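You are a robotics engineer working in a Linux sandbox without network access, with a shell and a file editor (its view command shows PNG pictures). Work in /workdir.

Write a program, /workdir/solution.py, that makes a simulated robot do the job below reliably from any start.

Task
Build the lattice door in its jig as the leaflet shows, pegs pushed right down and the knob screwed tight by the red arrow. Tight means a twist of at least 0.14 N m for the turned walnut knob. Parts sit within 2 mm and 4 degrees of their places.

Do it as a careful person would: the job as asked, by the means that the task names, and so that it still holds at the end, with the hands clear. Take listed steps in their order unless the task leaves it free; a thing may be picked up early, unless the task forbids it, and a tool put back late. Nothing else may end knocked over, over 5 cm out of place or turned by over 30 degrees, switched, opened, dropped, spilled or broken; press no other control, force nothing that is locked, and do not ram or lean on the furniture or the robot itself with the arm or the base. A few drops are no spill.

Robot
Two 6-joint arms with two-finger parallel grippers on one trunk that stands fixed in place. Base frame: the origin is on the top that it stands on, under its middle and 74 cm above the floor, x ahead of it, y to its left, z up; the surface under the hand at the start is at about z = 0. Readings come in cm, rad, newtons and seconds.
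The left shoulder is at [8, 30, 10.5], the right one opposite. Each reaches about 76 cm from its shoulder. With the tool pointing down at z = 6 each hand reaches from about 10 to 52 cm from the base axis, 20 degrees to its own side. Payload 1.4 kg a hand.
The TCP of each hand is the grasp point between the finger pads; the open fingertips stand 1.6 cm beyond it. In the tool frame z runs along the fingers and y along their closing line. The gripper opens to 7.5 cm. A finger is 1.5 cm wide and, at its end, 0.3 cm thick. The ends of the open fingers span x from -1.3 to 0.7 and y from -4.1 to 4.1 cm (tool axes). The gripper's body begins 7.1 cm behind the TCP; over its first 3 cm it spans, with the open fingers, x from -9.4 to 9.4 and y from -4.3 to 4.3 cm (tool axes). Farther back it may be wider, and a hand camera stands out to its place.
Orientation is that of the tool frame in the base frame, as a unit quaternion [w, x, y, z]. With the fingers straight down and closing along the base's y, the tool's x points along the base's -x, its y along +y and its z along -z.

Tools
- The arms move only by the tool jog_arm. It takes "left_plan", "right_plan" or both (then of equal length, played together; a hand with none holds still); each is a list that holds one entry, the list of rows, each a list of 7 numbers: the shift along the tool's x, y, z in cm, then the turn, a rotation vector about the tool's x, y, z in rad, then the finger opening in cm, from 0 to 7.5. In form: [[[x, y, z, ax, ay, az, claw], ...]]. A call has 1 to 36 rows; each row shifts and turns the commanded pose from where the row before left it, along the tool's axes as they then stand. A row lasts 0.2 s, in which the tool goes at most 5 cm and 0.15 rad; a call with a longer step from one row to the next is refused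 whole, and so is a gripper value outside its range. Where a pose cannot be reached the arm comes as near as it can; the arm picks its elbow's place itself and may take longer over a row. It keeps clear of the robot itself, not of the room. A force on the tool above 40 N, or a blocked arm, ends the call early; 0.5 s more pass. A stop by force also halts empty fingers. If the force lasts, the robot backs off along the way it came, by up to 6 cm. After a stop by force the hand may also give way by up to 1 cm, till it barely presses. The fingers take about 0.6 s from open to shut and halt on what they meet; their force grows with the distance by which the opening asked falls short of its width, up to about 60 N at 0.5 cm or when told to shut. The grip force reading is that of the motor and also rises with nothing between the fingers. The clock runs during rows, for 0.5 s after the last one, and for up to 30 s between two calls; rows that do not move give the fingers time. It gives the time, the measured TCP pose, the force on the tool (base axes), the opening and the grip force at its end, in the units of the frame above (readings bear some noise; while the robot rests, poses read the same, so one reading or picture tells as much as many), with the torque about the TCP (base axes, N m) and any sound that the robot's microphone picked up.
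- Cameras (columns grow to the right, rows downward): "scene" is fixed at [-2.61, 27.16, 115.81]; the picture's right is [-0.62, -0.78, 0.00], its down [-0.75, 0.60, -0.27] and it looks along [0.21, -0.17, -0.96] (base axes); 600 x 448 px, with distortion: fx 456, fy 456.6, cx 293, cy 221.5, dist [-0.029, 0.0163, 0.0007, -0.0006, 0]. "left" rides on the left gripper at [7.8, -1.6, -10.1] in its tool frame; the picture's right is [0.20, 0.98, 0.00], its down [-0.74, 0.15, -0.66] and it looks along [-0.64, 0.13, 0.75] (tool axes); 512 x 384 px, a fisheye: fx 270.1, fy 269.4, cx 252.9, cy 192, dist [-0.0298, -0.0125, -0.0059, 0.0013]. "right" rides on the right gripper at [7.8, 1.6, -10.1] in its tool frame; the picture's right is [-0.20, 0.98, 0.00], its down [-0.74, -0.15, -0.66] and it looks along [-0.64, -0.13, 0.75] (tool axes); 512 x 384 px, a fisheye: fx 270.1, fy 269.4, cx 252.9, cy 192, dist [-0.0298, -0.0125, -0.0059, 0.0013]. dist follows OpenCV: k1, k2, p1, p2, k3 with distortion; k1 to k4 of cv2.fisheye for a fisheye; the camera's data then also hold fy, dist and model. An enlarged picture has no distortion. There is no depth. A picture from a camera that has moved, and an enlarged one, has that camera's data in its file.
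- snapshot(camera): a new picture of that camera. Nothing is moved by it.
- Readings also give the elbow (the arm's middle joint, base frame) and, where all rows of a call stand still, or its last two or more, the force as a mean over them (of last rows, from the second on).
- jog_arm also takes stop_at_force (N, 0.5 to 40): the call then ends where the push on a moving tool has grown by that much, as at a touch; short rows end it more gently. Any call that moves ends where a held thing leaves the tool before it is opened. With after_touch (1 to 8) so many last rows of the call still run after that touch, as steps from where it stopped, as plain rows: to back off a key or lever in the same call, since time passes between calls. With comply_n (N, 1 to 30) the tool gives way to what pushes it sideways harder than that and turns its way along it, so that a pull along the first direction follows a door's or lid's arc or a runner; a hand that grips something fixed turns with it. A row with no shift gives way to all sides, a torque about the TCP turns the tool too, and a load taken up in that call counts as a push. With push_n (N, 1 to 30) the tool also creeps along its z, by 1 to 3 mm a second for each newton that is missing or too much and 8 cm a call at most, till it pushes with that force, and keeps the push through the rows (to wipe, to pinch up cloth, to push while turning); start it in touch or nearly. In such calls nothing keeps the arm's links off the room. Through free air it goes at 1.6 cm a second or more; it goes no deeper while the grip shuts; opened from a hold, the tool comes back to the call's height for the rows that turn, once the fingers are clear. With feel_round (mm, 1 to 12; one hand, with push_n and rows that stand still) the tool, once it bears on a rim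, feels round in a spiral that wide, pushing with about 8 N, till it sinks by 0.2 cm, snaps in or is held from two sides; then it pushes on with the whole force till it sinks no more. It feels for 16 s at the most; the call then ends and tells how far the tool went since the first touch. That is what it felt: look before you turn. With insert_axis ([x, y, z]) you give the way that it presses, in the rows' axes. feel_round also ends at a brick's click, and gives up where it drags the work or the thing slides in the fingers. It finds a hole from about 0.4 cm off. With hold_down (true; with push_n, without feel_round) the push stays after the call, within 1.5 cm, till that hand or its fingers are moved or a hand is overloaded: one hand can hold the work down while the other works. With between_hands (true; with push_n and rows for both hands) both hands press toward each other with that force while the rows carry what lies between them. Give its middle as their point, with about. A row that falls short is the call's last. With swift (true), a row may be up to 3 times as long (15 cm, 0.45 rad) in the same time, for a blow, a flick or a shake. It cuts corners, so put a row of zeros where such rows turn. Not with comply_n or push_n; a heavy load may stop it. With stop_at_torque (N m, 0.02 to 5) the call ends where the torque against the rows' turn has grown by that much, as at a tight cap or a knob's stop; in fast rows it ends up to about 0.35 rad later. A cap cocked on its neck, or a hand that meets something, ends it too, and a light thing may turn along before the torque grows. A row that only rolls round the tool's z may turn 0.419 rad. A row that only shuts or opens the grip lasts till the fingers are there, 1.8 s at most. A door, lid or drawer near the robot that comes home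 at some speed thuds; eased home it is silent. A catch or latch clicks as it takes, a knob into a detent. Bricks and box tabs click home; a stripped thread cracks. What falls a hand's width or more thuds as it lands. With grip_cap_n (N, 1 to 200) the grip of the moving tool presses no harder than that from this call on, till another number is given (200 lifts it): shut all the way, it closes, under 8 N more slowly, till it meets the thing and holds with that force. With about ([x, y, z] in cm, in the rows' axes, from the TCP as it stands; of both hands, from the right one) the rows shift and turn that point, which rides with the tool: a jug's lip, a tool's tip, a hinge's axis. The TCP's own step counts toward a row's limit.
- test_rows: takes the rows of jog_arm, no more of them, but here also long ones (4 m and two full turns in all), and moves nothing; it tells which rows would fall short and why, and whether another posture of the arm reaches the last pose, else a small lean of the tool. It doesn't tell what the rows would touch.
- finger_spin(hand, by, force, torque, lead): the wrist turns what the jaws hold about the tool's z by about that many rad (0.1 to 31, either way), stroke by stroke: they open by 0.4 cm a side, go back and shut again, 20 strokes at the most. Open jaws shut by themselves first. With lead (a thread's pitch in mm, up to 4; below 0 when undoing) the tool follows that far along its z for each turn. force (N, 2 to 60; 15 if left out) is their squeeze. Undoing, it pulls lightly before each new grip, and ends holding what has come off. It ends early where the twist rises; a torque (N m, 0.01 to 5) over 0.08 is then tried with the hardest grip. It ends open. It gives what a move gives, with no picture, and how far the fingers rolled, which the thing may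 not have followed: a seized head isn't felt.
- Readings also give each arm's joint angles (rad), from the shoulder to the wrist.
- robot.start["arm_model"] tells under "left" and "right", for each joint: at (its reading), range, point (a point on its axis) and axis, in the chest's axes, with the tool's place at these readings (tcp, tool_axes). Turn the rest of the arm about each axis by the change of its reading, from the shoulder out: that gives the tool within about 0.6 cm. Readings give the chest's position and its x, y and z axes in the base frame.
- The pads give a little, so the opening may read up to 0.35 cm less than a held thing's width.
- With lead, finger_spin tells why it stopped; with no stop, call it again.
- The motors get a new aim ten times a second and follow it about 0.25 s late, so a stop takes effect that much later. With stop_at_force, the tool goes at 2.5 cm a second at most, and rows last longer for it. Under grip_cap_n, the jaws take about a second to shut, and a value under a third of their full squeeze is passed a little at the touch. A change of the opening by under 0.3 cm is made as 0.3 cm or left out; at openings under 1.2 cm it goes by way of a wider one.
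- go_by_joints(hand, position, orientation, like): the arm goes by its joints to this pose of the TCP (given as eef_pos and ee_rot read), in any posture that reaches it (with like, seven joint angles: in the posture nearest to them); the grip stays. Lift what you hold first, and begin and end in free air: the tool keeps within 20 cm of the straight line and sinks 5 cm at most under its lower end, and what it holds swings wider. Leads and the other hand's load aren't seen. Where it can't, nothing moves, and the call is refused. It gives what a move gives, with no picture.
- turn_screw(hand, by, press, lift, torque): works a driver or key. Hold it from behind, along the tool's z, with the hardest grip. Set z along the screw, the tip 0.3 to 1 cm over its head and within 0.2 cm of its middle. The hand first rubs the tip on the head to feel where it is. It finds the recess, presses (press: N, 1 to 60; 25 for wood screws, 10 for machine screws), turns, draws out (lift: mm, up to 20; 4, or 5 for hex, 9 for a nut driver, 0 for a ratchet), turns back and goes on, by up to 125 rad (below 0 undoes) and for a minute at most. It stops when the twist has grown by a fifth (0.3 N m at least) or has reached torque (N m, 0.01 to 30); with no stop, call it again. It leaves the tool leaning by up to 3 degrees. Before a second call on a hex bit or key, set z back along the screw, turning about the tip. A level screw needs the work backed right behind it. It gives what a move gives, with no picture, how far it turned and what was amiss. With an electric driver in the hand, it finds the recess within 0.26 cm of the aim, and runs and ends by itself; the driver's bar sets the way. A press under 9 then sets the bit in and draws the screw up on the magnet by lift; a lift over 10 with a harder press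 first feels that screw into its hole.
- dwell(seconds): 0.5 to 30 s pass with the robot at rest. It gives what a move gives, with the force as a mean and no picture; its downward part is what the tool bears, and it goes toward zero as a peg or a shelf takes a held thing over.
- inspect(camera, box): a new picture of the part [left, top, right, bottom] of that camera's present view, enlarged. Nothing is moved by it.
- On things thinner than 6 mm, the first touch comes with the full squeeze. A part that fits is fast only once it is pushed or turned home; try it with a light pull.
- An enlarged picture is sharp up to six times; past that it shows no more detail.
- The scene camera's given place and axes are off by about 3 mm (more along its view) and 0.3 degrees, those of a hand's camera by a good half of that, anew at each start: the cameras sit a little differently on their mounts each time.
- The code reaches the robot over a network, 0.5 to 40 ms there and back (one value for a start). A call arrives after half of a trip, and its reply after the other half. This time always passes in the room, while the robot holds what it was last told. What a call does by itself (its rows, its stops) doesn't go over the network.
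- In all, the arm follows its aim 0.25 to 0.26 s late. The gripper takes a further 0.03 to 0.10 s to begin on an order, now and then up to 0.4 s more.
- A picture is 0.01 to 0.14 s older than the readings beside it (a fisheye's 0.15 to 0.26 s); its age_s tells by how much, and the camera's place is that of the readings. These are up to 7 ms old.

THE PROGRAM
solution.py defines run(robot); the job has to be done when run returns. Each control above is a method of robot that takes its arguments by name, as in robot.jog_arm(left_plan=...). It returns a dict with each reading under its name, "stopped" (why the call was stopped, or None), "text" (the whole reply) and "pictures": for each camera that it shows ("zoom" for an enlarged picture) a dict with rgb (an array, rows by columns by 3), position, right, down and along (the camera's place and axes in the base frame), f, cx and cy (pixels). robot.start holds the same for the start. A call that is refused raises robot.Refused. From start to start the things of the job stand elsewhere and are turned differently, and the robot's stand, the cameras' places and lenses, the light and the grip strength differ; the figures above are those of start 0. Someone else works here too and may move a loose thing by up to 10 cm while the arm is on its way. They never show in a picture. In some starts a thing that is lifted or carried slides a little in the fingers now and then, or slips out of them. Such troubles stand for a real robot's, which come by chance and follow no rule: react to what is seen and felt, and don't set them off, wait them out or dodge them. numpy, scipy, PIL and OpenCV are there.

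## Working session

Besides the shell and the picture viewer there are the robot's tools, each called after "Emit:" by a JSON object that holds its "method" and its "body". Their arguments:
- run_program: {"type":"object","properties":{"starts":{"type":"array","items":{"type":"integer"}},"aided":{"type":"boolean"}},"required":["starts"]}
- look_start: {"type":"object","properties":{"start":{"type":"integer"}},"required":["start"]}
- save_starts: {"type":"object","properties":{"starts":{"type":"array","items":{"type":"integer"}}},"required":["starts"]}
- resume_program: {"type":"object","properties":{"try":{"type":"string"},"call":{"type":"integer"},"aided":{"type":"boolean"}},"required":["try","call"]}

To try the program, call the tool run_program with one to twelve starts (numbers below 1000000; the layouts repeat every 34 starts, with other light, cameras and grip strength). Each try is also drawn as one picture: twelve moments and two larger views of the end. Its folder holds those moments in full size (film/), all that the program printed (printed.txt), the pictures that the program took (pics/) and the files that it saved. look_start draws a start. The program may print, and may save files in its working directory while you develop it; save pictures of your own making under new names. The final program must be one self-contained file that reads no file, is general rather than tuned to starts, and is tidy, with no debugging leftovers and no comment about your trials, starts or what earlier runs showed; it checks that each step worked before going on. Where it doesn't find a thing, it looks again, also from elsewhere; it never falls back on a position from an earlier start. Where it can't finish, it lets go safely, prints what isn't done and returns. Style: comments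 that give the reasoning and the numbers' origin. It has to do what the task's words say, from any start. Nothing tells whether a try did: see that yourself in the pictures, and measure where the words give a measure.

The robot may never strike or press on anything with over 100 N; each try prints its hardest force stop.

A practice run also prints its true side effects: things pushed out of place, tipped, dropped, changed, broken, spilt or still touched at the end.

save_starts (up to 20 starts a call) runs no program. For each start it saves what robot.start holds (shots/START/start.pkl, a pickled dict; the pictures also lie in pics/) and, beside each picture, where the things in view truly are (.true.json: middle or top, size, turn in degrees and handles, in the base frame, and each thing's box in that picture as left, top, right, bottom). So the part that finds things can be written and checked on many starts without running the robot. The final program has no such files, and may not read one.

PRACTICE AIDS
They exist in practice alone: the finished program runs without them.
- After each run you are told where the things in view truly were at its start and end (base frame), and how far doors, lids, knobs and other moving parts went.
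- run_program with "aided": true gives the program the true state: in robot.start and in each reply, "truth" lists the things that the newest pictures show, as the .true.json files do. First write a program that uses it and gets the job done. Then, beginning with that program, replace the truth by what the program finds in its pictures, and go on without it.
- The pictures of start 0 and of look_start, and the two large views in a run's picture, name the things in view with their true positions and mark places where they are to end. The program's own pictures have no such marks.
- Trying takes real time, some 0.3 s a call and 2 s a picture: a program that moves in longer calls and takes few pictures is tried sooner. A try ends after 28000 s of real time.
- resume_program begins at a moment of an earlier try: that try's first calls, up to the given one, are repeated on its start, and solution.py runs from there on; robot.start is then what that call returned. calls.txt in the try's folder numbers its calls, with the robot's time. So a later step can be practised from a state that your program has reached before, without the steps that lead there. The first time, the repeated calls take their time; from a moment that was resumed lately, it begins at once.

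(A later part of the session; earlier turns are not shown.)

```bash
cd /workdir; cat parts/80_fitting.py parts/85_knob.py
```

```text
# ------------------------------------------------------------------------------------------------- fitting

# The play of the joints is less than the arms' stick and slip, so each part is led in by touch, as by hand. It
# comes down with one end raised (lift), leaning (roll) and set back (along, across), till its lowest corner is
# below the height at which it has to fit between others (entry) by sink. It slides till that corner meets the
# walls, is laid level and righted along them, and then goes down. The frame has walls on one side only; a stile
# could wander 0.3 cm from them, so it is held against them (bias, in N) till it is let go.
Lead = collections.namedtuple("Lead", "entry sink lift roll along across sides bias", defaults=(0,))
STILE_LEAD = Lead(0.54, 0.54, 0.9, 0, 0.3, 0.1, (-1,), 2)
BAR_LEAD = Lead(1.2, 0.17, 0.5, 0.35, 0.25, 0.22, (1, -1))
LEADS = {STUDDED: STILE_LEAD, PLAIN: STILE_LEAD, RAIL: Lead(0.8, 0.8, 1.15, 0, 0.3, 0.14, (1,)),
         PEG: Lead(1.6, 0.15, 0, 0.3, 0, 0.3, (1, -1)), LONG: BAR_LEAD, SHORT: BAR_LEAD,
         BRACE: Lead(1.2, 0.4, 0.7, 0, 0.35, 0, (1,)), KNOB: Lead(0.8, 0, 0, 0, 0, 0, (1,))}


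def door(bench):
    return [(JIG, bench.jig)] + [(thing.kind.shape, thing.pose) for thing in bench.placed.values()]


def refit(bench, views, slots, doubt=0.05):
    """Fit parts of the door anew, within its plane. One that is in full view and does not show has come out."""
    for slot in list(slots):
        thing = bench.placed[slot]
        others = [(JIG, bench.jig, -0.03)] + [(t.kind.shape, t.pose, -0.01) for t in bench.placed.values() if t is not thing]
        fit = match(views, [(thing.kind.shape, thing.pose)], thing.pose,
                    [doubt, doubt, 1e-3, 1e-4, 1e-4, 1e-4 if thing.kind.round else doubt / thing.kind.half[0]], others)
        if fit.score < 0.17 and fit.support > 150:
            del bench.placed[slot]
            raise Trouble(f"the {thing.kind.name} has come out again")
        if fit.score > 0.12:
            thing.pose = fit.motion @ thing.pose
        if slot is list(bench.placed)[-1] or fit.score < 0.3 or gap(fit.motion, np.eye(4))[1] > 0.003: log("  refit %s %.2f %d" % (thing.kind.name, fit.score, fit.support), 10 * deg(untwist(inv(bench.jig @ slot.pose) @ thing.pose))[[0, 1, 5]] * [1, 1, 0.1], fit.covariance is not None and 10 * np.sqrt(np.diag(fit.covariance))[:2])  #DBG


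def review(bench, arm, slot, where, turn=0.0):
    """Look at the newest part from aslant (from a side that is turned by turn) and from above, and learn how the
    door's parts now lie. Returns the part's pose, if it shows, and the views from above."""
    kind, corners = slot.kind, apply(bench.jig, [(a * 11, b * 13.5, BOARD) for a, b in CORNERS])
    points = carried(where, kind.spheres)[:, :3]
    points, newest = np.vstack([points + 2.5 * way for way in (X, Y, -X, -Y)]), [(kind.shape, where, 0.3)]
    slants = [where[:3, :3] @ rot(turn * Z) @ rot(slant * X) @ Z for slant in (-0.7, 0.7)]
    choices = [c for distance in (19, 25, 32) for side in slants for c in bench.vantages(arm, points, distance, side)[:4]]
    aslant = [bench.view(arm, points)] if bench.go_to_one(arm, choices) else []
    if aslant and not arm.locate(aslant + [bench.view(arm)], door(bench), newest):
        aslant = []
    if not any(bench.go_to_one(arm, bench.vantages(arm, corners, distance + 3 * abs(turn))) for distance in (25, 30, 35)):
        return None, []
    views = [bench.view(arm, np.vstack([corner, blend(pose(corner), bench.jig, 1.08)[:3, 3] + BOARD * Z,
                                        (corner + corners) / 2])) for corner in corners]
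    if not arm.locate(views, [(JIG, bench.jig)], bench.bodies(0.1)[1:] + newest):
        return None, []
    refit(bench, views, bench.placed)
    tilt = 0.1 / max(kind.half[0], 2.5)
    fit = match(aslant + views, [(kind.shape, where)], where, [0.08, 0.08, 0.2, 0.03, tilt, tilt / 2], bench.bodies(-0.02))
    ends = apply(where, np.outer((-1, 1), kind.half * X))  #DBG
    log("  review %.2f %d" % (fit.score, fit.support), len(aslant), np.round(10 * (apply(fit.motion, ends) - ends), 1).tolist())  #DBG
    for view in aslant: dump("review", view, fit)  #DBG
    return (fit.motion @ where if fit.sound else None), views


def confirm(bench, arm, slot):
    """Book the newest part as home if one of three reviews finds it there: its ends within 0.19 cm of their places
    and no more than 0.15 cm too high. Otherwise it counts as loose again."""
    kind, ends, seen = slot.kind, np.outer((-1, 1), slot.kind.half * X), None
    for turn in (0, 0.8, -0.8):
        where = slot_pose(bench, slot)
        found, views = review(bench, arm, slot, where, turn)
        if found is not None:
            seen, misses = found, apply(found, ends) - apply(where, ends)
            if np.abs(misses[:, :2]).max() < 0.19 and misses[:, 2].max() < 0.15:
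                bench.placed[slot] = Thing(kind, where)
                return refit(bench, views, [slot])
    if seen is not None:
        bench.loose.append(Thing(kind, seen))
    raise Trouble(f"the {kind.name} is not home")


def watch(bench, arm, where, leaning):
    """A hand's camera hardly sees how high the ends of a part in its own fingers are. So the other hand goes
    to look on from the side, clear of the part's way: from here, by a leaning pose, to its place."""
    other, kind = bench.other(arm), arm.load
    postures = (arm.reach(part @ inv(arm.hold), -1) for part in (shifted(where, 5 * Z), leaning, where))
    here, lean, home = (arm.spheres(arm.q if q is None else q) for q in postures)
    points = apply(where, np.outer((-1, -0.7, 0, 0.7, 1), kind.half * X) + Z)
    abeam, choices = (arm.tool if kind.round else where)[:3, 1], []  # the fingers' closing line
    for distance in (22, 28, 35, 42):
        for tool, q in bench.vantages(other, points, distance + 0.4 * kind.half[0]):
            eye = apply(tool, other.mount[:3, 3])
            sight = unit(eye - points[2])
            hidden = shaded(eye, points, np.vstack([home[home[:, 3] > 1.5], other.trunk(q)])).mean()
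            if abs(sight @ abeam) > 0.3 and sight[2] > 0.45 and hidden < 0.5:
                cost = distance / 25 - 3 * min(abs(sight @ abeam), 0.65) - sight[2] + 3 * hidden + framing(other, tool, points)
                choices.append((cost, tool, q))
    choices.sort(key=lambda choice: choice[0])
    return bench.go_to_one(other, [choice[1:] for choice in choices], np.vstack([here, lean, home]))


def side_view(bench, arm, kind, where):
    """The watching hand's view of a part over the door, with that hand's place put right by the door."""
    points = carried(where, kind.spheres)[:, :3]
    view = bench.view(arm, np.vstack([points + 3.5 * way for way in (X, Y, -X, -Y)]))
    before = arm.tool  #DBG
    fit = arm.locate([view, bench.view(arm, apply(bench.jig, JIG.rows[:, :3]))], door(bench), [(kind.shape, where, 0.15)])
    log("  side", fit and "%.2f %d" % (fit.score, fit.support), (arm.tool - before)[:3, 3], "eye", unit(view.camera[:3, 3] - where[:3, 3]) @ where[:3, :3])  #DBG
    dump("side", view, fit)  #DBG
    return [view] if fit else []


def align(bench, arm, watched):
    """Over the door, learn where the hand truly is and how the part sits in it."""
    kind = arm.load
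    views = close_ups(bench, arm, kind, arm.tool @ arm.hold)
    held, before = [(kind.shape, arm.tool @ arm.hold, 0.1)], arm.tool
    fit = arm.locate(views + [bench.view(arm)], door(bench), held)
    log("  align", fit and "%.2f %d" % (fit.score, fit.support), (arm.tool - before)[:3, 3], fit and deg(np.sqrt(np.diag(fit.covariance))))  #DBG
    dump("align", views[0], fit)  #DBG
    beside = side_view(bench, bench.other(arm), kind, arm.tool @ arm.hold) if watched else []
    if beside:
        measure_hold(bench, arm, beside, [2, 0.3, 2, 0.3, 1.5, 0.3])
    return fit is not None and measure_hold(bench, arm, views + beside, [0.5, 1, 0.3, 1, 0.1, 1])


class Guide:
    """Moves a held part about its place. Its state tells how the leading corner is shifted (along, across, height)
    and the part turned about it (lift, roll, swerve), and how hard it pushes (forth, aside, down) and where
    (spot: 1 at the leading end, -1 at the other). Forth and aside are toward the walls."""

    def __init__(self, arm, where, end, side):
        self.arm, self.where, self.signs, kind = arm, where, np.array([end, side, 1]), arm.load
        self.corner = kind.half * [0 if kind.round else end, side * (kind is not BRACE), -1]
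        self.length = 2 * kind.half[0]
        self.state = dict.fromkeys("along across height lift roll swerve forth aside down spot".split(), 0.0)

    def tool(self, along, across, height, lift, roll, swerve, **_):
        end, side, _ = self.signs
        axes = rot(-end * side * swerve / self.length * Z) @ rot(end * lift / self.length * Y) @ rot(-side * roll * X)
        return self.where @ pose(self.corner + self.signs * (along, across, height), axes) @ pose(-self.corner) @ inv(self.arm.hold)

    def push(self, forth, aside, down, spot, **_):
        return apply(self.arm.hold, self.corner * [spot, 1, 1]), self.where[:3, :3] @ (self.signs * (forth, aside, -down))

    def steer(self, **changes):
        self.state.update(changes)
        self.arm.steer(self.tool(**self.state))

    def go(self, *legs):
        """Each leg is a number of rows and the changes that are made evenly over them."""
        states = []
        for rows, changes in legs:
            states += [{key: value + k / rows * (changes.get(key, value) - value) for key, value in self.state.items()}
                       for k in range(1, rows + 1)]
            self.state = states[-1]
        self.arm.glide([self.tool(**state) for state in states], [self.push(**state) for state in states])
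        self.tell()  #DBG

    def tell(self, tag=""):  #DBG
        now = inv(self.where) @ self.arm.tool @ self.arm.hold  #DBG
        log("   %-5s" % tag, np.round(10 * (apply(now, self.corner) - self.corner) * self.signs, 1), "far", np.round(10 * (apply(now, self.corner * [-1, 1, 1]) - self.corner * [-1, 1, 1]) * self.signs, 1)[1:], "roll %.1f" % np.degrees(rotvec(now[:3, :3])[0]))  #DBG

    def offset(self):
        """How far the part's middle is from home, along and across."""
        return ((inv(self.where) @ self.arm.tool @ self.arm.hold)[:3, 3] * self.signs)[:2]

    def height(self, ends=None):
        """How far the higher end, or the highest of these points, is from home."""
        ends = np.outer((1, -1), self.corner * X) if ends is None else ends
        return (apply(inv(self.where) @ self.arm.tool @ self.arm.hold, ends) - ends)[:, 2].max()


def lead_in(bench, guide, lead, watched):
    """One try at bringing a part home. Wood slides on wood at about half the force that presses it."""
    arm, kind = guide.arm, guide.arm.load
    guide.steer(height=lead.entry + 1.5)
    align(bench, arm, watched)
    guide.steer(along=-lead.along, across=-lead.across, lift=lead.lift, roll=lead.roll, spot=1, height=lead.entry + 1.2,
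                swerve=-0.25 * lead.across * bool(lead.lift))
    guide.steer(height=lead.entry + 0.7)
    align(bench, arm, False)
    guide.steer(height=lead.entry + 0.3)
    guide.tell("above")  #DBG
    guide.go((3, dict(height=lead.entry - lead.sink)), (2, dict(down=1.2 * (kind is not BRACE))))
    for down in (2.2, 3.2, 4.2):  # the friction in the joints may keep the corner from sinking
        if guide.height(guide.corner[None]) > lead.entry - 0.04:
            guide.go((2, dict(down=down)))
    if lead.lift:
        # On its slope, a leaning corner runs to the wall by itself; the far end must not follow it over the rim.
        beside = dict(across=-0.04, swerve=-lead.across) if lead.roll else {}
        guide.go((6, dict(along=0, forth=2.8 if lead.roll else 2, **beside)))
        guide.go((5, dict(lift=0, spot=0, down=2, forth=1.5)))
    if lead.across:
        guide.go((5, dict(across=0, swerve=0, aside=1.5 if lead.roll else 3, forth=0.7 * guide.state["forth"])))
    else:
        guide.go((1, dict(spot=-1, down=1.5)), (3, dict(swerve=0.15)), (6, dict(swerve=-0.15)), (3, dict(swerve=0, spot=0)))
    if lead.roll:
        guide.go((8, dict(roll=0, down=2.5, forth=0.5 * guide.state["forth"], aside=1)))
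    guide.go((2, dict(forth=0, aside=lead.bias, down=3)), (3, dict(height=min(guide.state["height"], max(guide.height() - 0.3, 0)))))
    for k in range(8):
        if guide.height() < 0.45 or not lead.roll:
            align(bench, arm, watched)
            guide.tell("seen")  #DBG
        height = guide.height()
        if np.linalg.norm(guide.offset()) > 0.5:
            return False
        if height < (0.5 if kind is PEG else 0.15) or height > lead.entry - 0.25 and k > (0 if lead.roll else 1):
            break
        # Rock it all round, and the most toward its place.
        pushes = np.clip(-15 * guide.offset(), -3, 3) + (2 + 0.5 * k) * np.array([(-1, 0), (0, -1), (1, 0), (0, 1)])
        guide.go((1, dict(height=max(height - 0.2, 0))), *[(3, dict(forth=a, aside=b)) for a, b in (*pushes, (0, lead.bias))])
    # A peg that has entered is never pulled out again, as the rail may come along; it is tamped down afterward.
    return guide.height() < (1.1 if kind is PEG else 0.15 if watched else 0.3)


def press_in(bench, arm, where, lead, side, watched):
    """Lead a part in, from either end in turn, and press it home."""
    for attempt in range(4):
        guide = Guide(arm, where, (1, -1)[attempt % 2], side)
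        log("  attempt", attempt, guide.signs, deg(arm.lag))  #DBG
        if lead_in(bench, guide, lead, watched):
            guide.go((3, dict(height=0, down=5)), (2, {}), (3, dict(down=0.5)))
            return
        guide.go((2, dict(forth=0, aside=0, down=0)), (5, dict(height=lead.entry + 1.5)))
        if watched and "other arm" in arm.reply["text"]:
            bench.park(bench.other(arm))
            watched = False
    raise Trouble(f"the {arm.load.name} does not go in")


def tamp(arm, where):
    """Push a peg right down with the shut fingertips, which may have met the rail while they held it."""
    axes = arm.tool[:3, :3]
    heights = TIP_CORNERS @ axes[2]
    tip = TIP_CORNERS[heights < heights.min() + 0.1].mean(axis=0)
    home = pose(where[:3, 3] + PEG.half[2] * Z - axes @ tip, axes)
    arm.play(opening=0)
    for height in (2.2, 1.5):
        arm.steer(shifted(home, height * Z))
    ramp = [(1.1, 0), (0.7, 0), (0.3, 0), (0, 0), (0, 4), (0, 8), (0, 12), (0, 12), (0, 12), (0, 6)]  # cm and N
    arm.glide([shifted(home, height * Z) for height, _ in ramp], [(tip, -force * Z) for _, force in ramp])
    log("  tamp", 10 * (arm.tool - home)[:3, 3])  #DBG
    arm.rise(HOVER)


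def insert(bench, arm, slot, grip):
    kind, where, lead = slot.kind, slot_pose(bench, slot), LEADS[slot.kind]
    carry_over(bench, arm, grip, where)
    if kind.round:
        arm.hold = arm.hold @ turned(heading(arm.hold[1, :3]) * Z - math.pi / 2 * Z)
        where = where @ turned(heading((inv(where) @ arm.tool @ arm.hold)[:3, 0]) * Z)
    leaning = {side: where @ pose((lead.entry + 1) * Z) @ turned(-side * lead.roll * X) for side in lead.sides}
    side = max(leaning, key=lambda s: slack(arm.reach(leaning[s] @ inv(arm.hold), -1)))
    watched = watch(bench, arm, where, leaning[side])
    log("  watched", watched)  #DBG
    if kind is KNOB:
        return start_thread(bench, arm, where, watched)
    press_in(bench, arm, where, lead, side, watched)
    bench.hints.append(where[:3, 3])
    let_go(arm, SPARES[1])
    if kind is PEG:
        tamp(arm, where)
    confirm(bench, arm, slot)
    bench.hints.pop()


# ------------------------------------------------------------------------------------------------ the knob

# The knob is turned by the wrist, stroke by stroke. The pads slip on it at about 0.01 N m for each newton of grip,
# so a gentle grip cannot harm a thread that binds, and a firm one gives twice the 0.14 N m that is asked.
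GENTLE, FIRM = 10, 26
TIGHT = 0.22  # the twist that has to be felt beyond that of the free knob, well clear of the reading's noise
STARTED = 0.6  # how far the knob has to go down once its thread meets the stud's; a turn is 0.1 cm


def sweep(bench, arm, knob, where, hold):
    """The angles, in steps of 0.1 rad, between which the hand can be turned clockwise about the knob's axis."""
    room = bench.room(arm, knob)

    def free(angle):
        q = arm.reach(where @ turned(angle * Z) @ inv(hold), 0.15)
        return q is not None and room.clearance(arm.spheres(q, 5, False)) > 0.2 and arm.allowed(q)

    return [max(itertools.takewhile(free, way * 0.1 * np.arange(40)), key=abs, default=0.0) for way in (1, -1)]


def turn_about(arm, where, hold, angles, down=0.0):
    """Turn the hand about the knob's axis from one angle to another, pressing down. Returns the twist then felt."""
    angles = np.linspace(*angles, 1 + math.ceil(abs(angles[1] - angles[0]) / 0.13))
    arm.glide([where @ turned(angle * Z) @ inv(hold) for angle in angles], [(hold[:3, 3], -down * Z)] * len(angles))
    return arm.reply[arm.name + "_ft_torque"][2]


def start_thread(bench, arm, where, watched):
    """Set the knob on its stud, where it sinks 0.2 cm below the stud's top, and give it a first turn. From then
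    on it must not be lifted, as the door would come along."""
    entry = LEADS[KNOB].entry
    for attempt in range(6):
        guide = Guide(arm, where, 1, 1)
        for height in (1.2, 0.4):
            guide.steer(height=entry + height)
            align(bench, arm, watched)
        guide.state.update(height=entry + 0.25)
        arm.settle(guide.tool(**guide.state), 0.04, 6)
        guide.tell("above")  #DBG
        pushes = (1 + 0.4 * attempt) * np.array([(1, 0), (0, 1), (-1, 0), (0, -1), (0, 0)])
        guide.go((3, dict(height=STARTED)), (2, dict(down=2.5)), *[(2, dict(forth=a, aside=b)) for a, b in pushes])
        align(bench, arm, watched)
        guide.tell("seen")  #DBG
        if guide.height() < (entry + STARTED) / 2 and np.linalg.norm(guide.offset()) < 0.2:
            break
        guide.go((2, dict(down=0)), (4, dict(height=entry + 1.2)))
    else:
        raise Trouble("the knob does not go on its stud")
    bench.park(bench.other(arm))
    knob, hold, arm.load, arm.hold = Thing(KNOB, shifted(where, STARTED * Z)), arm.hold, None, None
    bench.loose.append(knob)
    arm.play(grip_cap_n=GENTLE)
    turn_about(arm, knob.pose, hold, (0, sweep(bench, arm, knob, knob.pose, hold)[1]), 2.5)
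    let_go(arm, SPARES[0])


def knob_height(bench, arm, where, height):
    """Learn where the hand is, and measure how high the knob stands over its place, if it shows there."""
    where = shifted(where, height * Z)
    views = close_ups(bench, arm, KNOB, where) + [bench.view(arm)]
    before = arm.tool  #DBG
    arm.locate(views, door(bench), [(KNOB.shape, where, 0.2)])
    fit = match(views[:1], [(KNOB.shape, where)], where, [0.04, 0.04, 0.15, 0.003, 0.003, 1e-4], bench.bodies(-0.02))
    log("  knob %.2f %d" % (fit.score, fit.support), (fit.motion @ where - where)[:3, 3] + height * Z, "arm", (arm.tool - before)[:3, 3])  #DBG
    dump("knob", views[0], fit)  #DBG
    return height + (fit.motion @ where - where)[2, 3] if fit.sound else None


def screw_home(bench, slot, knob):
    """Run the knob down its stud with a gentle grip, and once it is seen to be down, turn it with a firm one till
    the twist has been felt three times. The twist swings as the pads slip, so it is read every 0.25 rad."""
    where, ways = slot_pose(bench, slot), ways_to_fit(bench, slot, knob)
    if not ways:
        raise Trouble("there is no room to turn the knob")
    _, arm, grip, *_ = ways[bench.setbacks // 2 % len(ways)]
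    bench.park(bench.other(arm))
    hold = inv(stance(arm, bench.room(arm, knob, parked=True), KNOB, where, grip, SPARES[1])) @ where
    first, last = sweep(bench, arm, knob, where, hold)
    log("  sweep", arm.name, first, last)  #DBG
    bench.travel(arm, shifted(where @ turned(first * Z) @ inv(hold), HOVER * Z), 5)
    bench.loose.remove(knob)
    bench.hints.append(knob.place)
    height, free, felt, firm = np.clip(knob.place[2] - where[2, 3], 0, STARTED), [], 0, FIRM
    for _ in range(round(90 / max(first - last, 1))):  # over twice the turns that it takes
        height = knob_height(bench, arm, where, height)
        if height is None:
            raise Trouble("the knob is not on its stud")
        here = shifted(where, max(height, 0) * Z)
        arm.steer(here @ turned(first * Z) @ inv(hold))
        arm.settle(here @ turned(first * Z) @ inv(hold), 0.06, 3)
        arm.play(opening=0, grip_cap_n=GENTLE if height > 0.1 else firm)
        if abs(arm.width - 2 * KNOB.half[0] + 0.1) > 0.3:
            raise Trouble("the fingers did not get the knob")
        if height > 0.1:
            free.append(turn_about(arm, here, hold, (first, last), 2))
            log("  free", free[-1], arm.width, arm.reply[arm.name + "_finger_force"])  #DBG
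        else:
            angles = np.linspace(first, last, 1 + math.ceil((first - last) / 0.25))
            twists = (turn_about(arm, here, hold, pair, 1) - np.median(free or 0.05) for pair in zip(angles, angles[1:]))
            twists = (log("  twist %.2f" % t, arm.reply[arm.name + "_finger_force"]) or t for t in twists)  #DBG
            felt += len(list(itertools.islice((twist for twist in twists if twist > TIGHT), 3 - felt)))
            firm += 6 * (height < 0.04)
        arm.play(opening=5)
        if felt == 3:
            arm.rise(HOVER)
            confirm(bench, arm, slot)
            return bench.hints.pop()
        turn_about(arm, here, hold, (last, first))
    raise Trouble("the knob does not come tight")
```

```bash
cd /workdir; cat parts/50_survey.py
```

```text
# ------------------------------------------------------------------------------------------ finding things

class Map:
    """A grid of points over a part of the bench, on which views are laid together."""

    def __init__(self, frame, low, high, cell, height):
        xs, ys = np.arange(low[0], high[0], cell), np.arange(low[1], high[1], cell)
        self.cell, self.shape = cell, (len(xs), len(ys))
        grid = np.stack([*np.meshgrid(xs, ys, indexing="ij"), np.full(self.shape, height)], axis=-1)
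        self.points = apply(frame, grid.reshape(-1, 3))

    def blend(self, views, features, bodies=()):
        """features(view, colours, pixels) at each point, from the steepest view that sees it, and where any does."""
        total, best = None, np.full(len(self.points), 0.35)
        for view in views:
            pixels = view.project(self.points)
            steep = unit(view.camera[:3, 3] - self.points)[:, 2]
            seen = np.flatnonzero(view.inside(pixels) & (steep > best))
            seen = seen[~view.hidden(self.points[seen], bodies)]
            values = features(view, view.colours(pixels.reshape(*self.shape, 2)).reshape(-1, 3)[seen], pixels[seen])
            total = np.zeros((len(best), values.shape[1]), np.float32) if total is None else total
            total[seen], best[seen] = values, steep[seen]
        return total.reshape(*self.shape, -1), best.reshape(self.shape) > 0.35

    def find_plate(self, views, half, sign):
        """The likeliest pose, up to a half turn, of a rectangle that is warmer (sign 1) or colder (-1) in
        colour than each of its four borders, and by how much."""
        span = COLOURS[PLY, :2] - COLOURS[BLUE, :2]
        warmth, seen = self.blend(views, lambda view, rgb, _: chroma(rgb)[:, :2] @ span[:, None] / (span @ span))
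        warmth, seen = sign * warmth[..., 0] * seen, seen.astype(np.float32)
        size = math.ceil((math.hypot(*half) + 3) / self.cell)
        u, v = np.mgrid[-size:size + 1, -size:size + 1] * self.cell
        best = (-1.0, None)
        for yaw in np.arange(-math.pi / 2, math.pi / 2 - 0.01, math.pi / 16):
            x, y = u * math.cos(yaw) + v * math.sin(yaw), v * math.cos(yaw) - u * math.sin(yaw)
            along, across = np.abs(x) < half[0], np.abs(y) < half[1]
            masks = [along & across] + [across & (np.abs(x - s * (half[0] + 1.2)) < 1.2) for s in (-1, 1)]
            masks += [along & (np.abs(y - s * (half[1] + 1.2)) < 1.2) for s in (-1, 1)]
            kernels = [(mask / mask.sum()).astype(np.float32) for mask in masks]
            shares = np.array([cv2.filter2D(seen, -1, k, borderType=cv2.BORDER_CONSTANT) for k in kernels])
            means = np.array([cv2.filter2D(warmth, -1, k, borderType=cv2.BORDER_CONSTANT) for k in kernels])
            means /= np.maximum(shares, 0.01)
            merit = np.where(shares.min(axis=0) > 0.35, means[0] - (means[1:].max(axis=0) + means[1:].mean(axis=0)) / 2, -1)
            if merit.max() > best[0]:
                best = (float(merit.max()), pose(self.points[merit.argmax()] * [1, 1, 0], rot(yaw * Z)))
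        return best


def sample(view, points):
    """The median colour of those points that show."""
    points = points[view.inside(view.project(points)) & ~view.hidden(points)]
    return np.median(view.colours(view.project(points)[None])[0], axis=0) if len(points) > 2 else None


def learn_colours(view, jig):
    grid = np.array([(x, y, BOARD) for x in np.arange(-11, 11.1, 0.5) for y in np.arange(-13, 13.1, 0.5)])
    x, y = np.abs(grid[:, :2]).T
    colours = [sample(view, apply(jig, grid[mask])) for mask in ((x > 7.8) & (y < 7.5) | (y > 10.2) & (x < 5),
                                                                 (x < 6) & (y < 8.5))]
    if all(colour is not None for colour in colours):
        view.palette.learn(*colours)


def spot_jig(view):
    """The jig's pose as this view has it, if it shows: a cold panel on warm plywood, and the red arrow."""
    eye = view.camera[:3, 3]
    # Seen aslant from an arm whose errors are not known yet, the jig may seem centimetres too high or too low.
    found = [(*Map(np.eye(4), eye - 55, eye + 55, 0.6, 1.4 + z).find_plate([view], (6.9, 9.4), -1), z) for z in (0, 2.5, 5, -2.5)]
    contrast, jig, z = max(found, key=lambda entry: entry[0])
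    if contrast < 0.4:
        return None
    jig = shifted(jig, z * Z)
    learn_colours(view, jig)
    fit = match([view], [(JIG, jig)], jig, [0.8, 0.8, 1.2, 0.06, 0.06, 0.08])
    log("spot %.2f %.2f" % (contrast, fit.score), deg(untwist(fit.motion @ jig)))  #DBG
    dump("spot", view, fit)  #DBG
    if fit.score < 0.18:
        return None
    ends = [fit.motion @ jig @ turned(k * math.pi * Z) for k in (0, 1)]
    colours = [sample(view, apply(end, [(-11.5 + 0.2 * a, 0.2 * b, BOARD) for a, b in CORNERS])) for end in ends]
    red = [0.5 if colour is None else (chroma(colour) - view.palette.offset)[0] for colour in colours]
    return ends[int(np.argmax(red))] if abs(red[0] - red[1]) > 0.2 else None


def level(where):
    return pose(where[:3, 3] * [1, 1, 0], rot(heading(where[:3, 0]) * Z))


def find_jig(bench):
    """Look down on the middle of the arms' reach, from side to side. Returns the arm that saw the jig."""
    for distance, y in itertools.product((36, 30), (12, -12, 24, -24, 2, -2)):
        arm, area = bench.arms[y > 0], [(31 + 11 * a, y + 13 * b, 1) for a, b in CORNERS]
        jig = spot_jig(bench.view(arm)) if bench.go_to_one(arm, bench.vantages(arm, area, distance)) else None
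        if jig is not None:
            bench.jig = level(jig)
            return arm
    raise Trouble("the jig is not to be seen")


def calibrate(bench, arm, landmarks, count):
    """Look at the landmarks from postures that are as unlike as can be, which shows the joints' errors."""
    choices = [c for _, where in landmarks for distance in (21, 27, 35) for c in bench.vantages(arm, where[:3, 3], distance)]
    been, good = [arm.q], 0
    for _ in range(2 * count):
        choices.sort(key=lambda c: -min(np.abs(c[1] - q) @ [2, 1, 1, 1, 1, 0.7] for q in been) + 3 * c[0][2, 2])
        if good == count or not bench.go_to_one(arm, choices):
            break
        been.append(arm.q)
        before = arm.tool  #DBG
        fit = arm.locate([bench.view(arm)], landmarks)
        log("cal", arm.name, fit and "%.2f %d" % (fit.score, fit.support), deg(untwist(inv(before) @ arm.tool)))  #DBG
        good += fit is not None
    if good < 3:
        raise Trouble(f"the {arm.name} camera does not make out the jig")


def set_up(bench, arm):
    """Teach an arm its camera's colours and mount, and its own errors."""
    for distance in (30, 36, 42, 26):
        if bench.go_to_one(arm, bench.vantages(arm, bench.jig[:3, 3], distance)):
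            jig = spot_jig(bench.view(arm))
            if jig is not None:
                arm.correct(jig @ inv(bench.jig), spread(inv(arm.tool) @ jig, [0.5] * 3 + [0.02] * 3))
                break
    else:
        raise Trouble(f"the {arm.name} camera does not find the jig")
    arm.find_mount()
    view = bench.view(arm)
    if arm.locate([view], [(JIG, bench.jig)]):
        learn_colours(view, bench.jig)
    calibrate(bench, arm, [(JIG, bench.jig)], 5)


def bearings(bench, arm):
    """A wide view. Where the jig or the tray is near in it, they put the hand's place right, so that what is seen
    from here lies truly among their walls."""
    view = bench.view(arm)
    landmarks = [(shape, where) for shape, where in ((JIG, bench.jig), (TRAY, bench.tray)) if where is not None
                 and view.inside(view.project(where[:3, 3]), 40) and gap(where, view.camera)[0] < 45]
    if landmarks:
        before = arm.tool  #DBG
        fit = arm.locate([view], landmarks, bench.parts())
        log("  bearings", arm.name, len(landmarks), fit and "%.2f %d" % (fit.score, fit.support), (arm.tool - before)[:3, 3])  #DBG
    return view


def nearer_arm(bench, place):
    return min(bench.arms, key=lambda arm: np.linalg.norm(arm.foot - place))


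def scan(bench, targets):
    """A wide view of each target, taken by the nearer hand."""
    views = []
    for arm, target in itertools.product(bench.arms, targets):
        if arm is nearer_arm(bench, target):
            if any(bench.go_to_one(arm, bench.vantages(arm, target, distance)) for distance in (28, 36)):
                views.append(bearings(bench, arm))
    return views


def bench_map(bench, cell, middle=(0, 0, 0), radius=200):
    """A map of the bench's top within a square about a point."""
    middle, (low, high) = apply(inv(bench.jig), middle)[:2], np.transpose([BENCH_X, BENCH_Y])
    return Map(bench.jig, np.clip(middle - radius, low, high - 5), np.clip(middle + radius, low + 5, high), cell, 0.6)


def best_views(views, points, bodies=()):
    """The views in order of how fully, how steeply and from how near they show these points."""
    def merit(view):
        shown = view.inside(view.project(points), 4) & ~view.hidden(points, bodies)
        sight = view.camera[:3, 3] - points.mean(axis=0)
        return shown.mean() ** 3 * unit(sight)[2] / np.linalg.norm(sight)
    return sorted(views, key=merit, reverse=True)


def find_tray(bench, views):
    chart = bench_map(bench, 0.6)
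    for view in views:
        view.blockers.append((JIG, bench.jig, 0.3))
    _, tray = chart.find_plate(views, TRAY.high[:2], 1)
    for view in views:
        view.blockers.pop()
    if tray is not None:
        view = best_views(views, apply(tray, [(a * 11, b * 13, 1) for a, b in CORNERS] + [Z]))[0]
        ends = [tray @ turned(k * math.pi * Z) for k in (0, 1)]
        fits = [match([view], [(TRAY, end)], end, [0.6, 0.6, 0.1, 0.005, 0.005, 0.06]) for end in ends]
        fit, end = max(zip(fits, ends), key=lambda pair: pair[0].score)
        log("tray", [round(f.score, 2) for f in fits], deg(untwist(inv(bench.jig) @ fit.motion @ end)))  #DBG
        if fit.score > 0.15:
            bench.tray = level(fit.motion @ end)
            pin_tray(bench)


def pin_tray(bench):
    """Fingers have to get in between the jig and the tray, so the one is measured from the other in a single look."""
    boards = [(JIG, bench.jig), (TRAY, bench.tray)]
    middles = [where[:3, 3] for _, where in boards]
    arm = nearer_arm(bench, np.mean(middles, axis=0))
    if any(bench.go_to_one(arm, bench.vantages(arm, middles, distance)) for distance in (32, 38, 44)):
        views = [bench.view(arm, apply(where, shape.rows[:, :3])) for shape, where in boards]
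        unsure = spread(inv(arm.tool) @ bench.tray, [0.4, 0.4, 0.01, 1e-3, 1e-3, 0.02])
        fit = arm.locate(views, boards[:1], bench.parts()) and arm.locate(views, boards[1:], bench.parts(), unsure)
        if fit:
            bench.tray = level(fit.motion @ bench.tray)
        log("pinned", fit and "%.2f" % fit.score, deg(untwist(inv(bench.jig) @ bench.tray)))  #DBG


def find_leaflet(bench, views):
    """The leaflet is the one large pale patch. Its foot is the straight stretch of the patch's near edge."""
    chart = bench_map(bench, 0.4)
    chart.points[:, 2] = 0
    pale, _ = chart.blend(views, lambda view, rgb, _: view.palette.shares(rgb)[:, [WHITE, MAPLE]].sum(axis=1, keepdims=True))
    patch = cv2.morphologyEx((cv2.blur(pale[..., 0], (3, 3)) > 0.6).astype(np.uint8), cv2.MORPH_OPEN, np.ones((5, 5)))
    patch[:int(-BENCH_X[0] / chart.cell)] = 0
    columns = np.flatnonzero(patch.any(axis=0))
    edge = chart.points.reshape(*chart.shape, 3)[patch.argmax(axis=0)[columns], columns]
    foot = edge[:0]
    for a, b in zip(edge, edge[40:]):
        on_line = edge[np.abs(np.cross(edge - a, unit(b - a))[:, 2]) < 0.5]
        foot = max(foot, on_line, key=len)
    if len(foot) * chart.cell > 25:
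        # It is an A3 sheet that leans back by 30 degrees; the box also takes in the fold behind it.
        middle, axes = (foot[0] + foot[-1]) / 2, rot((heading(foot[-1] - foot[0]) - math.pi / 2) * Z)
        half = max(21.5, np.linalg.norm(foot[-1] - foot[0]) / 2, 43 - np.linalg.norm(foot[-1] - foot[0]) / 2)
        bench.leaflet = (pose(middle, axes @ rot(0.52 * Y)) @ pose((7.7, 0, 15)), (8, half, 16))
        log("leaflet", apply(inv(bench.jig), middle), half)  #DBG


def strongest_strip(points, width):
    """Among scattered points, the straight unbroken strip of this width that holds the most. Returns its
    middle, heading and length, and which points are in it."""
    angles = np.arange(120) * math.pi / 120
    across = (points[:, :2] - points[:, :2].mean(axis=0)) @ np.array([-np.sin(angles), np.cos(angles)])
    bins = np.round((across - across.min()) / 0.1).astype(int)
    counts = np.array([np.bincount(column, minlength=bins.max() + 1) for column in bins.T], np.float32)
    counts = cv2.blur(cv2.blur(counts, (int(width / 0.1) | 1, 1), borderType=cv2.BORDER_CONSTANT), (5, 1))
    angle, offset = np.unravel_index(counts.argmax(), counts.shape)
    inside = np.abs(bins[:, angle] - offset) * 0.1 <= width / 2 + 0.1
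    along = points @ [math.cos(angles[angle]), math.sin(angles[angle]), 0]
    ordered = np.sort(along[inside])
    run = max(np.split(ordered, np.flatnonzero(np.diff(ordered) > 1.5) + 1), key=len)
    inside &= (along >= run[0]) & (along <= run[-1])
    middle = points[inside].mean(axis=0)
    middle += ((run[0] + run[-1]) / 2 - along[inside].mean()) * rot(angles[angle] * Z)[:, 0]
    return middle, angles[angle], run[-1] - run[0] + 0.2, inside


def rest_on(ground, middle, yaw, kind, rest, overhang=0.3):
    """The pose of a part that lies in one of its rests along a heading over a point. Like any straight thing,
    it bears on the highest line between two points of the ground to either side of its middle."""
    corners, axes = np.vstack([apply(rest, block.corners) for block in kind.shape.blocks]), rot(yaw * Z)
    half = max(corners[:, 0].max() - overhang, 0.1)
    spots = np.linspace(-half, half, 2 * math.ceil(half / 0.4) + 2)
    heights = ground.heights(middle + np.outer(spots, axes[:, 0]))
    near, far = np.split(np.array([spots, heights]), 2, axis=1)
    slopes = (far[1] - near[1][:, None]) / (far[0] - near[0][:, None])
    levels = near[1][:, None] - slopes * near[0][:, None] - 1e-3 * np.abs(slopes)
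    slope = slopes.flat[levels.argmax()] * (not kind.round)
    return pose((*middle[:2], levels.max() - corners[:, 2].min()), axes @ rot(-math.atan(slope) * Y)) @ rest


def resting(ground, middle, yaw, kind, rest):
    """The poses that such a part may have: its ends may or may not reach a step, and a peg may be in a hole."""
    where, other = (rest_on(ground, middle, yaw, kind, rest, overhang) for overhang in (0.2, 1.3))
    if kind is PEG and abs(rest[2, 2]) > 0.9 and where[2, 3] > 3:
        return [where, shifted(where, -1.0 * Z)]
    return [where, other] if gap(where, other)[0] > 0.1 else [where]


def guesses(kinds, ground, material, middle, yaw, length):
    """Those of these kinds of part, with poses, that might show as this strip."""
    for kind in kinds:
        for rest in kind.rests if kind.material == material else ():
            half = np.abs(rest[:3, :3]) @ kind.half
            # A part may show shorter where it is hidden, and longer by its height in a slanting view.
            spare = 2 * half[0] - length
            if -1.5 - 1.5 * half[2] < spare < 1.5 + 0.9 * half[0]:
                for shift in (0,) if abs(spare) < 1 else (-spare / 2, 0, spare / 2):
                    for where in resting(ground, middle + shift * rot(yaw * Z)[:, 0], yaw, kind, rest):
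                        yield kind, where


def seated(ground, kind, where, eye):
    """A single view tells depth badly: move a fitted pose along the line of sight till it rests on the ground.
    Returns that pose, if it is near, and how far the part's ends had to go."""
    frame, sight = axis_frame(kind, where), where[:3, 3] - eye
    rest = max(kind.rests, key=lambda r: (r[2, 2] * where[2, 2] + (frame @ r)[0, 2] * where[0, 2] + (frame @ r)[1, 2] * where[1, 2])
               if kind.round else np.sum((kind.twins @ inv(where) @ frame @ r)[:, range(3), range(3)], axis=1).max())
    options = []
    for option in resting(ground, where[:3, 3], heading(frame[:3, 0]), kind, rest):
        option = shifted(option, sight * [1, 1, 0] * (option[2, 3] - where[2, 3]) / sight[2])
        option = min(option @ kind.twins, key=lambda twin: gap(twin, where)[1])
        distance, angle = gap(option, where)
        options.append((distance + np.abs((option - where)[2, :3]) @ kind.half * 0.7, option))
    distance, option = min(options, key=lambda pair: pair[0])
    return (option if distance < 1.1 else where), distance


def axis_frame(kind, where):
    """A level frame at a part's middle, with its x along the part."""
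    axis = where[:3, 2] if kind.round else where[:3, 0]
    return pose(where[:3, 3], rot(heading(axis) * Z))


def filling(view, shape, where, others):
    """The pixels that a shape covers, one in four of them, with the material that it shows at each."""
    labels = np.full(view.rgb.shape[:2], OTHER, np.uint8)
    for block in shape.blocks:
        corners = apply(where, block.corners)
        hull = cv2.convexHull(np.round(8 * view.project(corners)).astype(np.int32))
        cv2.fillConvexPoly(labels, hull, block.material, shift=3)
    rows, columns = 2 * np.argwhere(labels[::2, ::2] != OTHER).T
    pixels = np.column_stack([columns, rows])
    seen = ~view.hidden(view.on_level(pixels, where[2, 3] + 0.2), others)
    return view.rgb[rows[seen], columns[seen]], labels[rows[seen], columns[seen]]


def weigh(view, kind, where, doubt, others):
    """Fit a part to a view. Returns the evidence for it and its pose. The evidence, in pixels along the part,
    is that of the edges that agree and of the inside that has the right colour, less what fails to show."""
    fit = match([view], [(kind.shape, where)], axis_frame(kind, where), doubt, others)
    weigh.fit = fit  #DBG
    where = fit.motion @ where
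    colours, labels = filling(view, kind.shape, where, others)
    if not fit.traces or len(labels) < 8:
        return -1.0, where
    trace, own = fit.traces[0], np.sum(view.palette.shares(colours) * KIN[labels], axis=1).mean()
    outline = trace.outline * trace.length
    edges = (trace.agreed - np.where(trace.outline, 0.22, 0.06)) @ trace.length
    fit.own = own, edges / (outline.sum() + 30)  #DBG
    if own < 0.45 or edges < 0.08 * (outline.sum() + 30):
        return -1.0, where
    # Where a whole stretch of the part shows no outline on either side, the part is not there.
    stretch = ((apply(inv(where), trace.points)[:, 0] + 15) / 1.5).astype(int)
    lengths = np.bincount(stretch, outline)
    missing = lengths @ (np.bincount(stretch, outline * trace.agreed) < 0.15 * lengths)
    return edges - 2 * missing + (own - 0.7) * outline.sum(), where


def right_way_round(views, kind, where, others):
    """A long part fills the same box after a half turn about any axis. With the pose held fast, the edges that
    these four share count alike, and the notches and laps decide."""
    turns, merits = [np.eye(4)] + [turned(math.pi * axis) for axis in (X, Y, Z)], np.zeros(4)
    for view in views:
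        fitted = match([view], [(kind.shape, where)], where, [0.15, 0.15, 0.15, 0.02, 0.01, 0.01], others).motion @ where
        for k, turn in enumerate(turns):
            fit = match([view], [(kind.shape, fitted @ turn)], where, [0.02] + [1e-3] * 2 + [1e-4] * 3, others)
            merits[k] += sum((trace.agreed - np.where(trace.outline, 0.3, 0.15)) @ trace.length for trace in fit.traces)
    log("   round", kind.name, merits.astype(int))  #DBG
    return where @ turns[merits.argmax()]


def has_stud(view, stile):
    """Whether brass shows where the stud of an upright stile would stand."""
    points = STUD + list(itertools.product(*[np.linspace(-0.7, 0.7, 15)] * 2, [0]))
    shares = view.palette.shares(view.colours(view.project(apply(stile, points))[None]))[0]
    return np.mean(shares[:, BRASS] > 0.6) > 0.06


Strip = collections.namedtuple("Strip", "material middle yaw length")


def axis_points(strip, beyond=0.0):
    return strip.middle + np.outer(np.linspace(-1, 1, 9) * (strip.length / 2 + beyond), rot(strip.yaw * Z)[:, 0])


def find_strips(bench, views, middle=(0, 0, 0), radius=200, doubted=()):
    """Strips of the parts' colours that these views show, apart from the parts that are known and not doubted."""
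    chart = bench_map(bench, 0.2 if radius > 8 else 0.1, middle, radius)
    chart.points[:, 2] += Room(bench.fixtures(combs=False)).heights(chart.points)
    known = [(thing.kind.shape, thing.pose, 0.35) for thing in bench.loose if thing not in doubted]
    if bench.leaflet:
        known.append((Shape([box(*np.outer(bench.leaflet[1], (-1, 1)), WHITE)], spacing=50), bench.leaflet[0], 0.3))

    def unexplained(view, rgb, pixels):
        """A part may have fallen on the door, so built-in parts explain only their own colours."""
        shares, beyond = view.palette.shares(rgb)[:, [CHERRY, MAPLE, WALNUT]], view.on_level(pixels, 0)
        for material, margin, columns in ((CHERRY, 0.3, [0]), (MAPLE, 0.25, [1]), (WALNUT, 0.25, [0, 2])):
            bodies = [(t.kind.shape, t.pose, margin) for t in bench.placed.values() if t.kind.material == material]
            if bodies:
                shares[np.ix_(view.hidden(beyond, bodies), columns)] = 0
        return shares

    shares, _ = chart.blend(views, unexplained, known)
    cherry, maple, walnut = (cv2.blur(shares[..., k], (3, 3)) for k in range(3))
    # Walnut that stands on wood shines as red as cherry, but cherry parts are all broad.
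    broad = cv2.morphologyEx((cherry > 0.5).astype(np.uint8), cv2.MORPH_OPEN, np.ones((int(1.2 / chart.cell),) * 2))
    slim = (cherry + walnut > 0.5) & (cv2.dilate(broad, np.ones((int(1.8 / chart.cell),) * 2)) == 0)
    for material, mask, width, least in ((CHERRY, broad > 0, 2.8, 8), (MAPLE, maple > 0.5, 0.8, 1.5), (WALNUT, slim, 0.9, 0.27)):
        count, labels = cv2.connectedComponents(cv2.dilate(mask.astype(np.uint8), np.ones((5, 5))))
        for label in range(1, count):
            points = chart.points[(mask & (labels == label)).ravel()]
            while len(points):
                *strip, inside = strongest_strip(points, width)
                if inside.sum() * chart.cell ** 2 < least:
                    break
                yield Strip(material, *strip)
                local = (points - strip[0]) @ rot(strip[1] * Z)
                points = points[(np.abs(local[:, 0]) > strip[2] / 2 + 0.6) | (np.abs(local[:, 1]) > width / 2 + 0.6)]


def covered(thing, strip):
    """The share of a strip that a part of its material explains."""
    inside = np.abs(apply(inv(thing.pose), axis_points(strip, -0.1 * strip.length))) < thing.kind.half + 1
    return inside.all(axis=1).mean() * (thing.kind.material == strip.material)


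def overlap(a, b):
    """Whether much of one part lies over or under the other, or in it."""
    one, other = carried(a.pose, a.kind.spheres), carried(b.pose, b.kind.spheres)
    touching = cdist(one[:, :2], other[:, :2]) - one[:, 3:] - other[:, 3] < 0.1
    return a.kind.material == b.kind.material and max(touching.any(axis=0).mean(), touching.any(axis=1).mean()) > 0.4


def examine(bench, seed, kinds):
    """Look at a strip from half a radian to either side, where notches show as gaps and a standing peg differs
    from a lying one, and if need be from above. Add the parts that it is made of; those that were thought to lie
    there have to stand up to them."""
    arm, ends, views, found = nearer_arm(bench, seed.middle), axis_points(seed, 2.5), [], []
    rivals = [thing for thing in bench.loose if covered(thing, seed)]
    for slant in (-0.55, 0.55, 0):
        side = rot(seed.yaw * Z) @ rot(slant * X) @ Z
        if not found and any(bench.go_to_one(arm, bench.vantages(arm, ends, distance + 0.3 * seed.length, side))
                             for distance in (17, 23, 30)):
            bearings(bench, arm)
            views.append(bench.view(arm, np.vstack([ends + 2.5 * way for way in (X, Y, -X, -Y, Z)])))
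            views[-1].seed = seed  #DBG
            found = make_out(bench, views, seed, kinds, rivals) if len(views) > 1 else []
    log("id", seed.middle, len(views), [(t.kind.name[:5], face(t), int(t.evidence), t.dbg[2]) for t in sorted(found, key=lambda t: -t.evidence)[:4]], [(t.kind.name[:5], int(t.evidence)) for t in rivals])  #DBG
    bench.loose, others = [thing for thing in bench.loose if thing not in rivals], bench.bodies(-0.25)
    for thing in sorted(found + rivals, key=lambda thing: -thing.evidence):
        if any(overlap(thing, known) for known in bench.loose + [t for t in bench.placed.values() if t.place[2] + 0.5 > thing.place[2]]):
            continue
        bench.loose.append(thing)
        if thing in found: dump("id", *thing.dbg[:2]); del thing.dbg  #DBG
        if thing in found and thing.kind.half[0] > 5:
            thing.pose = right_way_round(views, thing.kind, thing.pose, others)
            if thing.kind in (STUDDED, PLAIN) and thing.pose[2, 2] > 0.9:
                thing.kind = STUDDED if any(has_stud(view, thing.pose) for view in views) else PLAIN
            arm.locate(views[-1:], [(thing.kind.shape, thing.pose)], others, looseness(arm, thing, 0.3))


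def looseness(arm, thing, doubt):
    """The covariance of a loose part's pose in a tool's frame: if it lies level, its height is known."""
    up = np.abs(thing.pose[2, :3])
    slanted = (max(up[2], math.hypot(*up[:2])) if thing.kind.round else up.max()) < 0.9998
    return spread(inv(arm.tool) @ axis_frame(thing.kind, thing.pose),
                  [doubt, doubt, *([0.15, 0.1, 0.03] if slanted else [0.03, 0.004, 0.004]), doubt / max(thing.kind.half[0], 2)])


def make_out(bench, views, seed, kinds, rivals):
    """The parts that a strip may be. A guess that fits one view has to fit another, and should rest on the ground."""
    ground, others, found = Room(bench.fixtures(combs=False)), bench.bodies(-0.25), []
    for view in views:
        for strip in find_strips(bench, [view], seed.middle, seed.length / 2 + 5, rivals):
            if strip.material != seed.material or cdist(axis_points(strip), axis_points(seed)).min() > 2:
                continue
            doubt = [0.5, 0.35, 0.2, 0.1, 0.02 + 0.1 / strip.length, 0.02 + 0.2 / strip.length]
            tried = [(*weigh(view, kind, where, doubt, others), kind) for kind, where in guesses(kinds, ground, *strip)]
            for (evidence, where, kind), other in itertools.product(sorted(tried, key=lambda entry: -entry[0])[:4], views):
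                if evidence > 0 and other is not view:
                    more, second = weigh(other, kind, where, [0.25] * 3 + [0.05, 0.02, 0.02], others)
                    rest, afloat = seated(ground, kind, blend(where, second, 0.5), (view.camera + other.camera)[:3, 3] / 2)
                    doubtful = (gap(where, second)[0] / 1.2) ** 2 + np.clip((afloat - 0.5) / 1.4, 0, 0.7) ** 2
                    if more > 0:
                        found.append(Thing(kind, rest, (evidence + more) * math.exp(-doubtful)))
                        found[-1].dbg = other, weigh.fit, (int(evidence), int(more), round(gap(where, second)[0], 1), round(float(afloat), 1))  #DBG
    return found


def lacking(bench):
    """How many parts of each kind are still to be found (below 0: too many were made out)."""
    needed = [slot.kind for step in STEPS for slot in step if slot not in bench.placed]
    return {kind: needed.count(kind) - sum(thing.kind is kind for thing in bench.loose) for kind in KINDS}


def examine_all(bench, seeds):
    """Examine the seeds that may be a lacking part: hand by hand, the nearest one next, but for those that a
    found part explains."""
    materials = {kind.material for kind, count in lacking(bench).items() if count > 0}
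    kinds = list(dict.fromkeys(slot.kind for step in STEPS for slot in step if slot not in bench.placed))
    seeds, last = [seed for seed in seeds if seed.material in materials], bench.arms[0].tool[:3, 3]
    while seeds:
        seed = seeds.pop(int(np.argmin([np.linalg.norm(s.middle - last) + 100 * (s.middle[1] > 0) for s in seeds])))
        if all(covered(thing, seed) < 1 for thing in bench.loose):
            examine(bench, seed, kinds)
            last = seed.middle


def survey(bench):
    """Look over the whole bench, each time from other places, and examine all that is not known yet."""
    shift = (0, 1, -1)[bench.surveys % 3]
    bench.surveys += 1
    bench.loose = [thing for thing in bench.loose if lacking(bench)[thing.kind] >= 0]  # of too many, one is wrong
    xs, ys = np.add((-22, 0, 21), -5 * abs(shift)), np.linspace(BENCH_Y[0] + 12, BENCH_Y[1] - 12, 6) + 6 * shift
    views = scan(bench, [apply(bench.jig, (x, y, 0)) for k, y in enumerate(ys) for x in xs[::(-1) ** k]])
    find_tray(bench, views)
    if bench.leaflet is None:
        find_leaflet(bench, views)
    examine_all(bench, find_strips(bench, views))
    inventory(bench)  #DBG
    bench.scan = [v.number for v in views]  #DBG


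def look_round(bench, place):
    """Find what lies unknown within 18 cm of a place, and in an enlarged picture what is small and nearer."""
    place = place * [1, 1, 0]
    views = scan(bench, [place])
    if views:
        near = bench.view(nearer_arm(bench, place), place + 12 * np.array([X, Y, -X, -Y]))
        examine_all(bench, find_strips(bench, [near] + views, place, 18))
    inventory(bench)  #DBG
```

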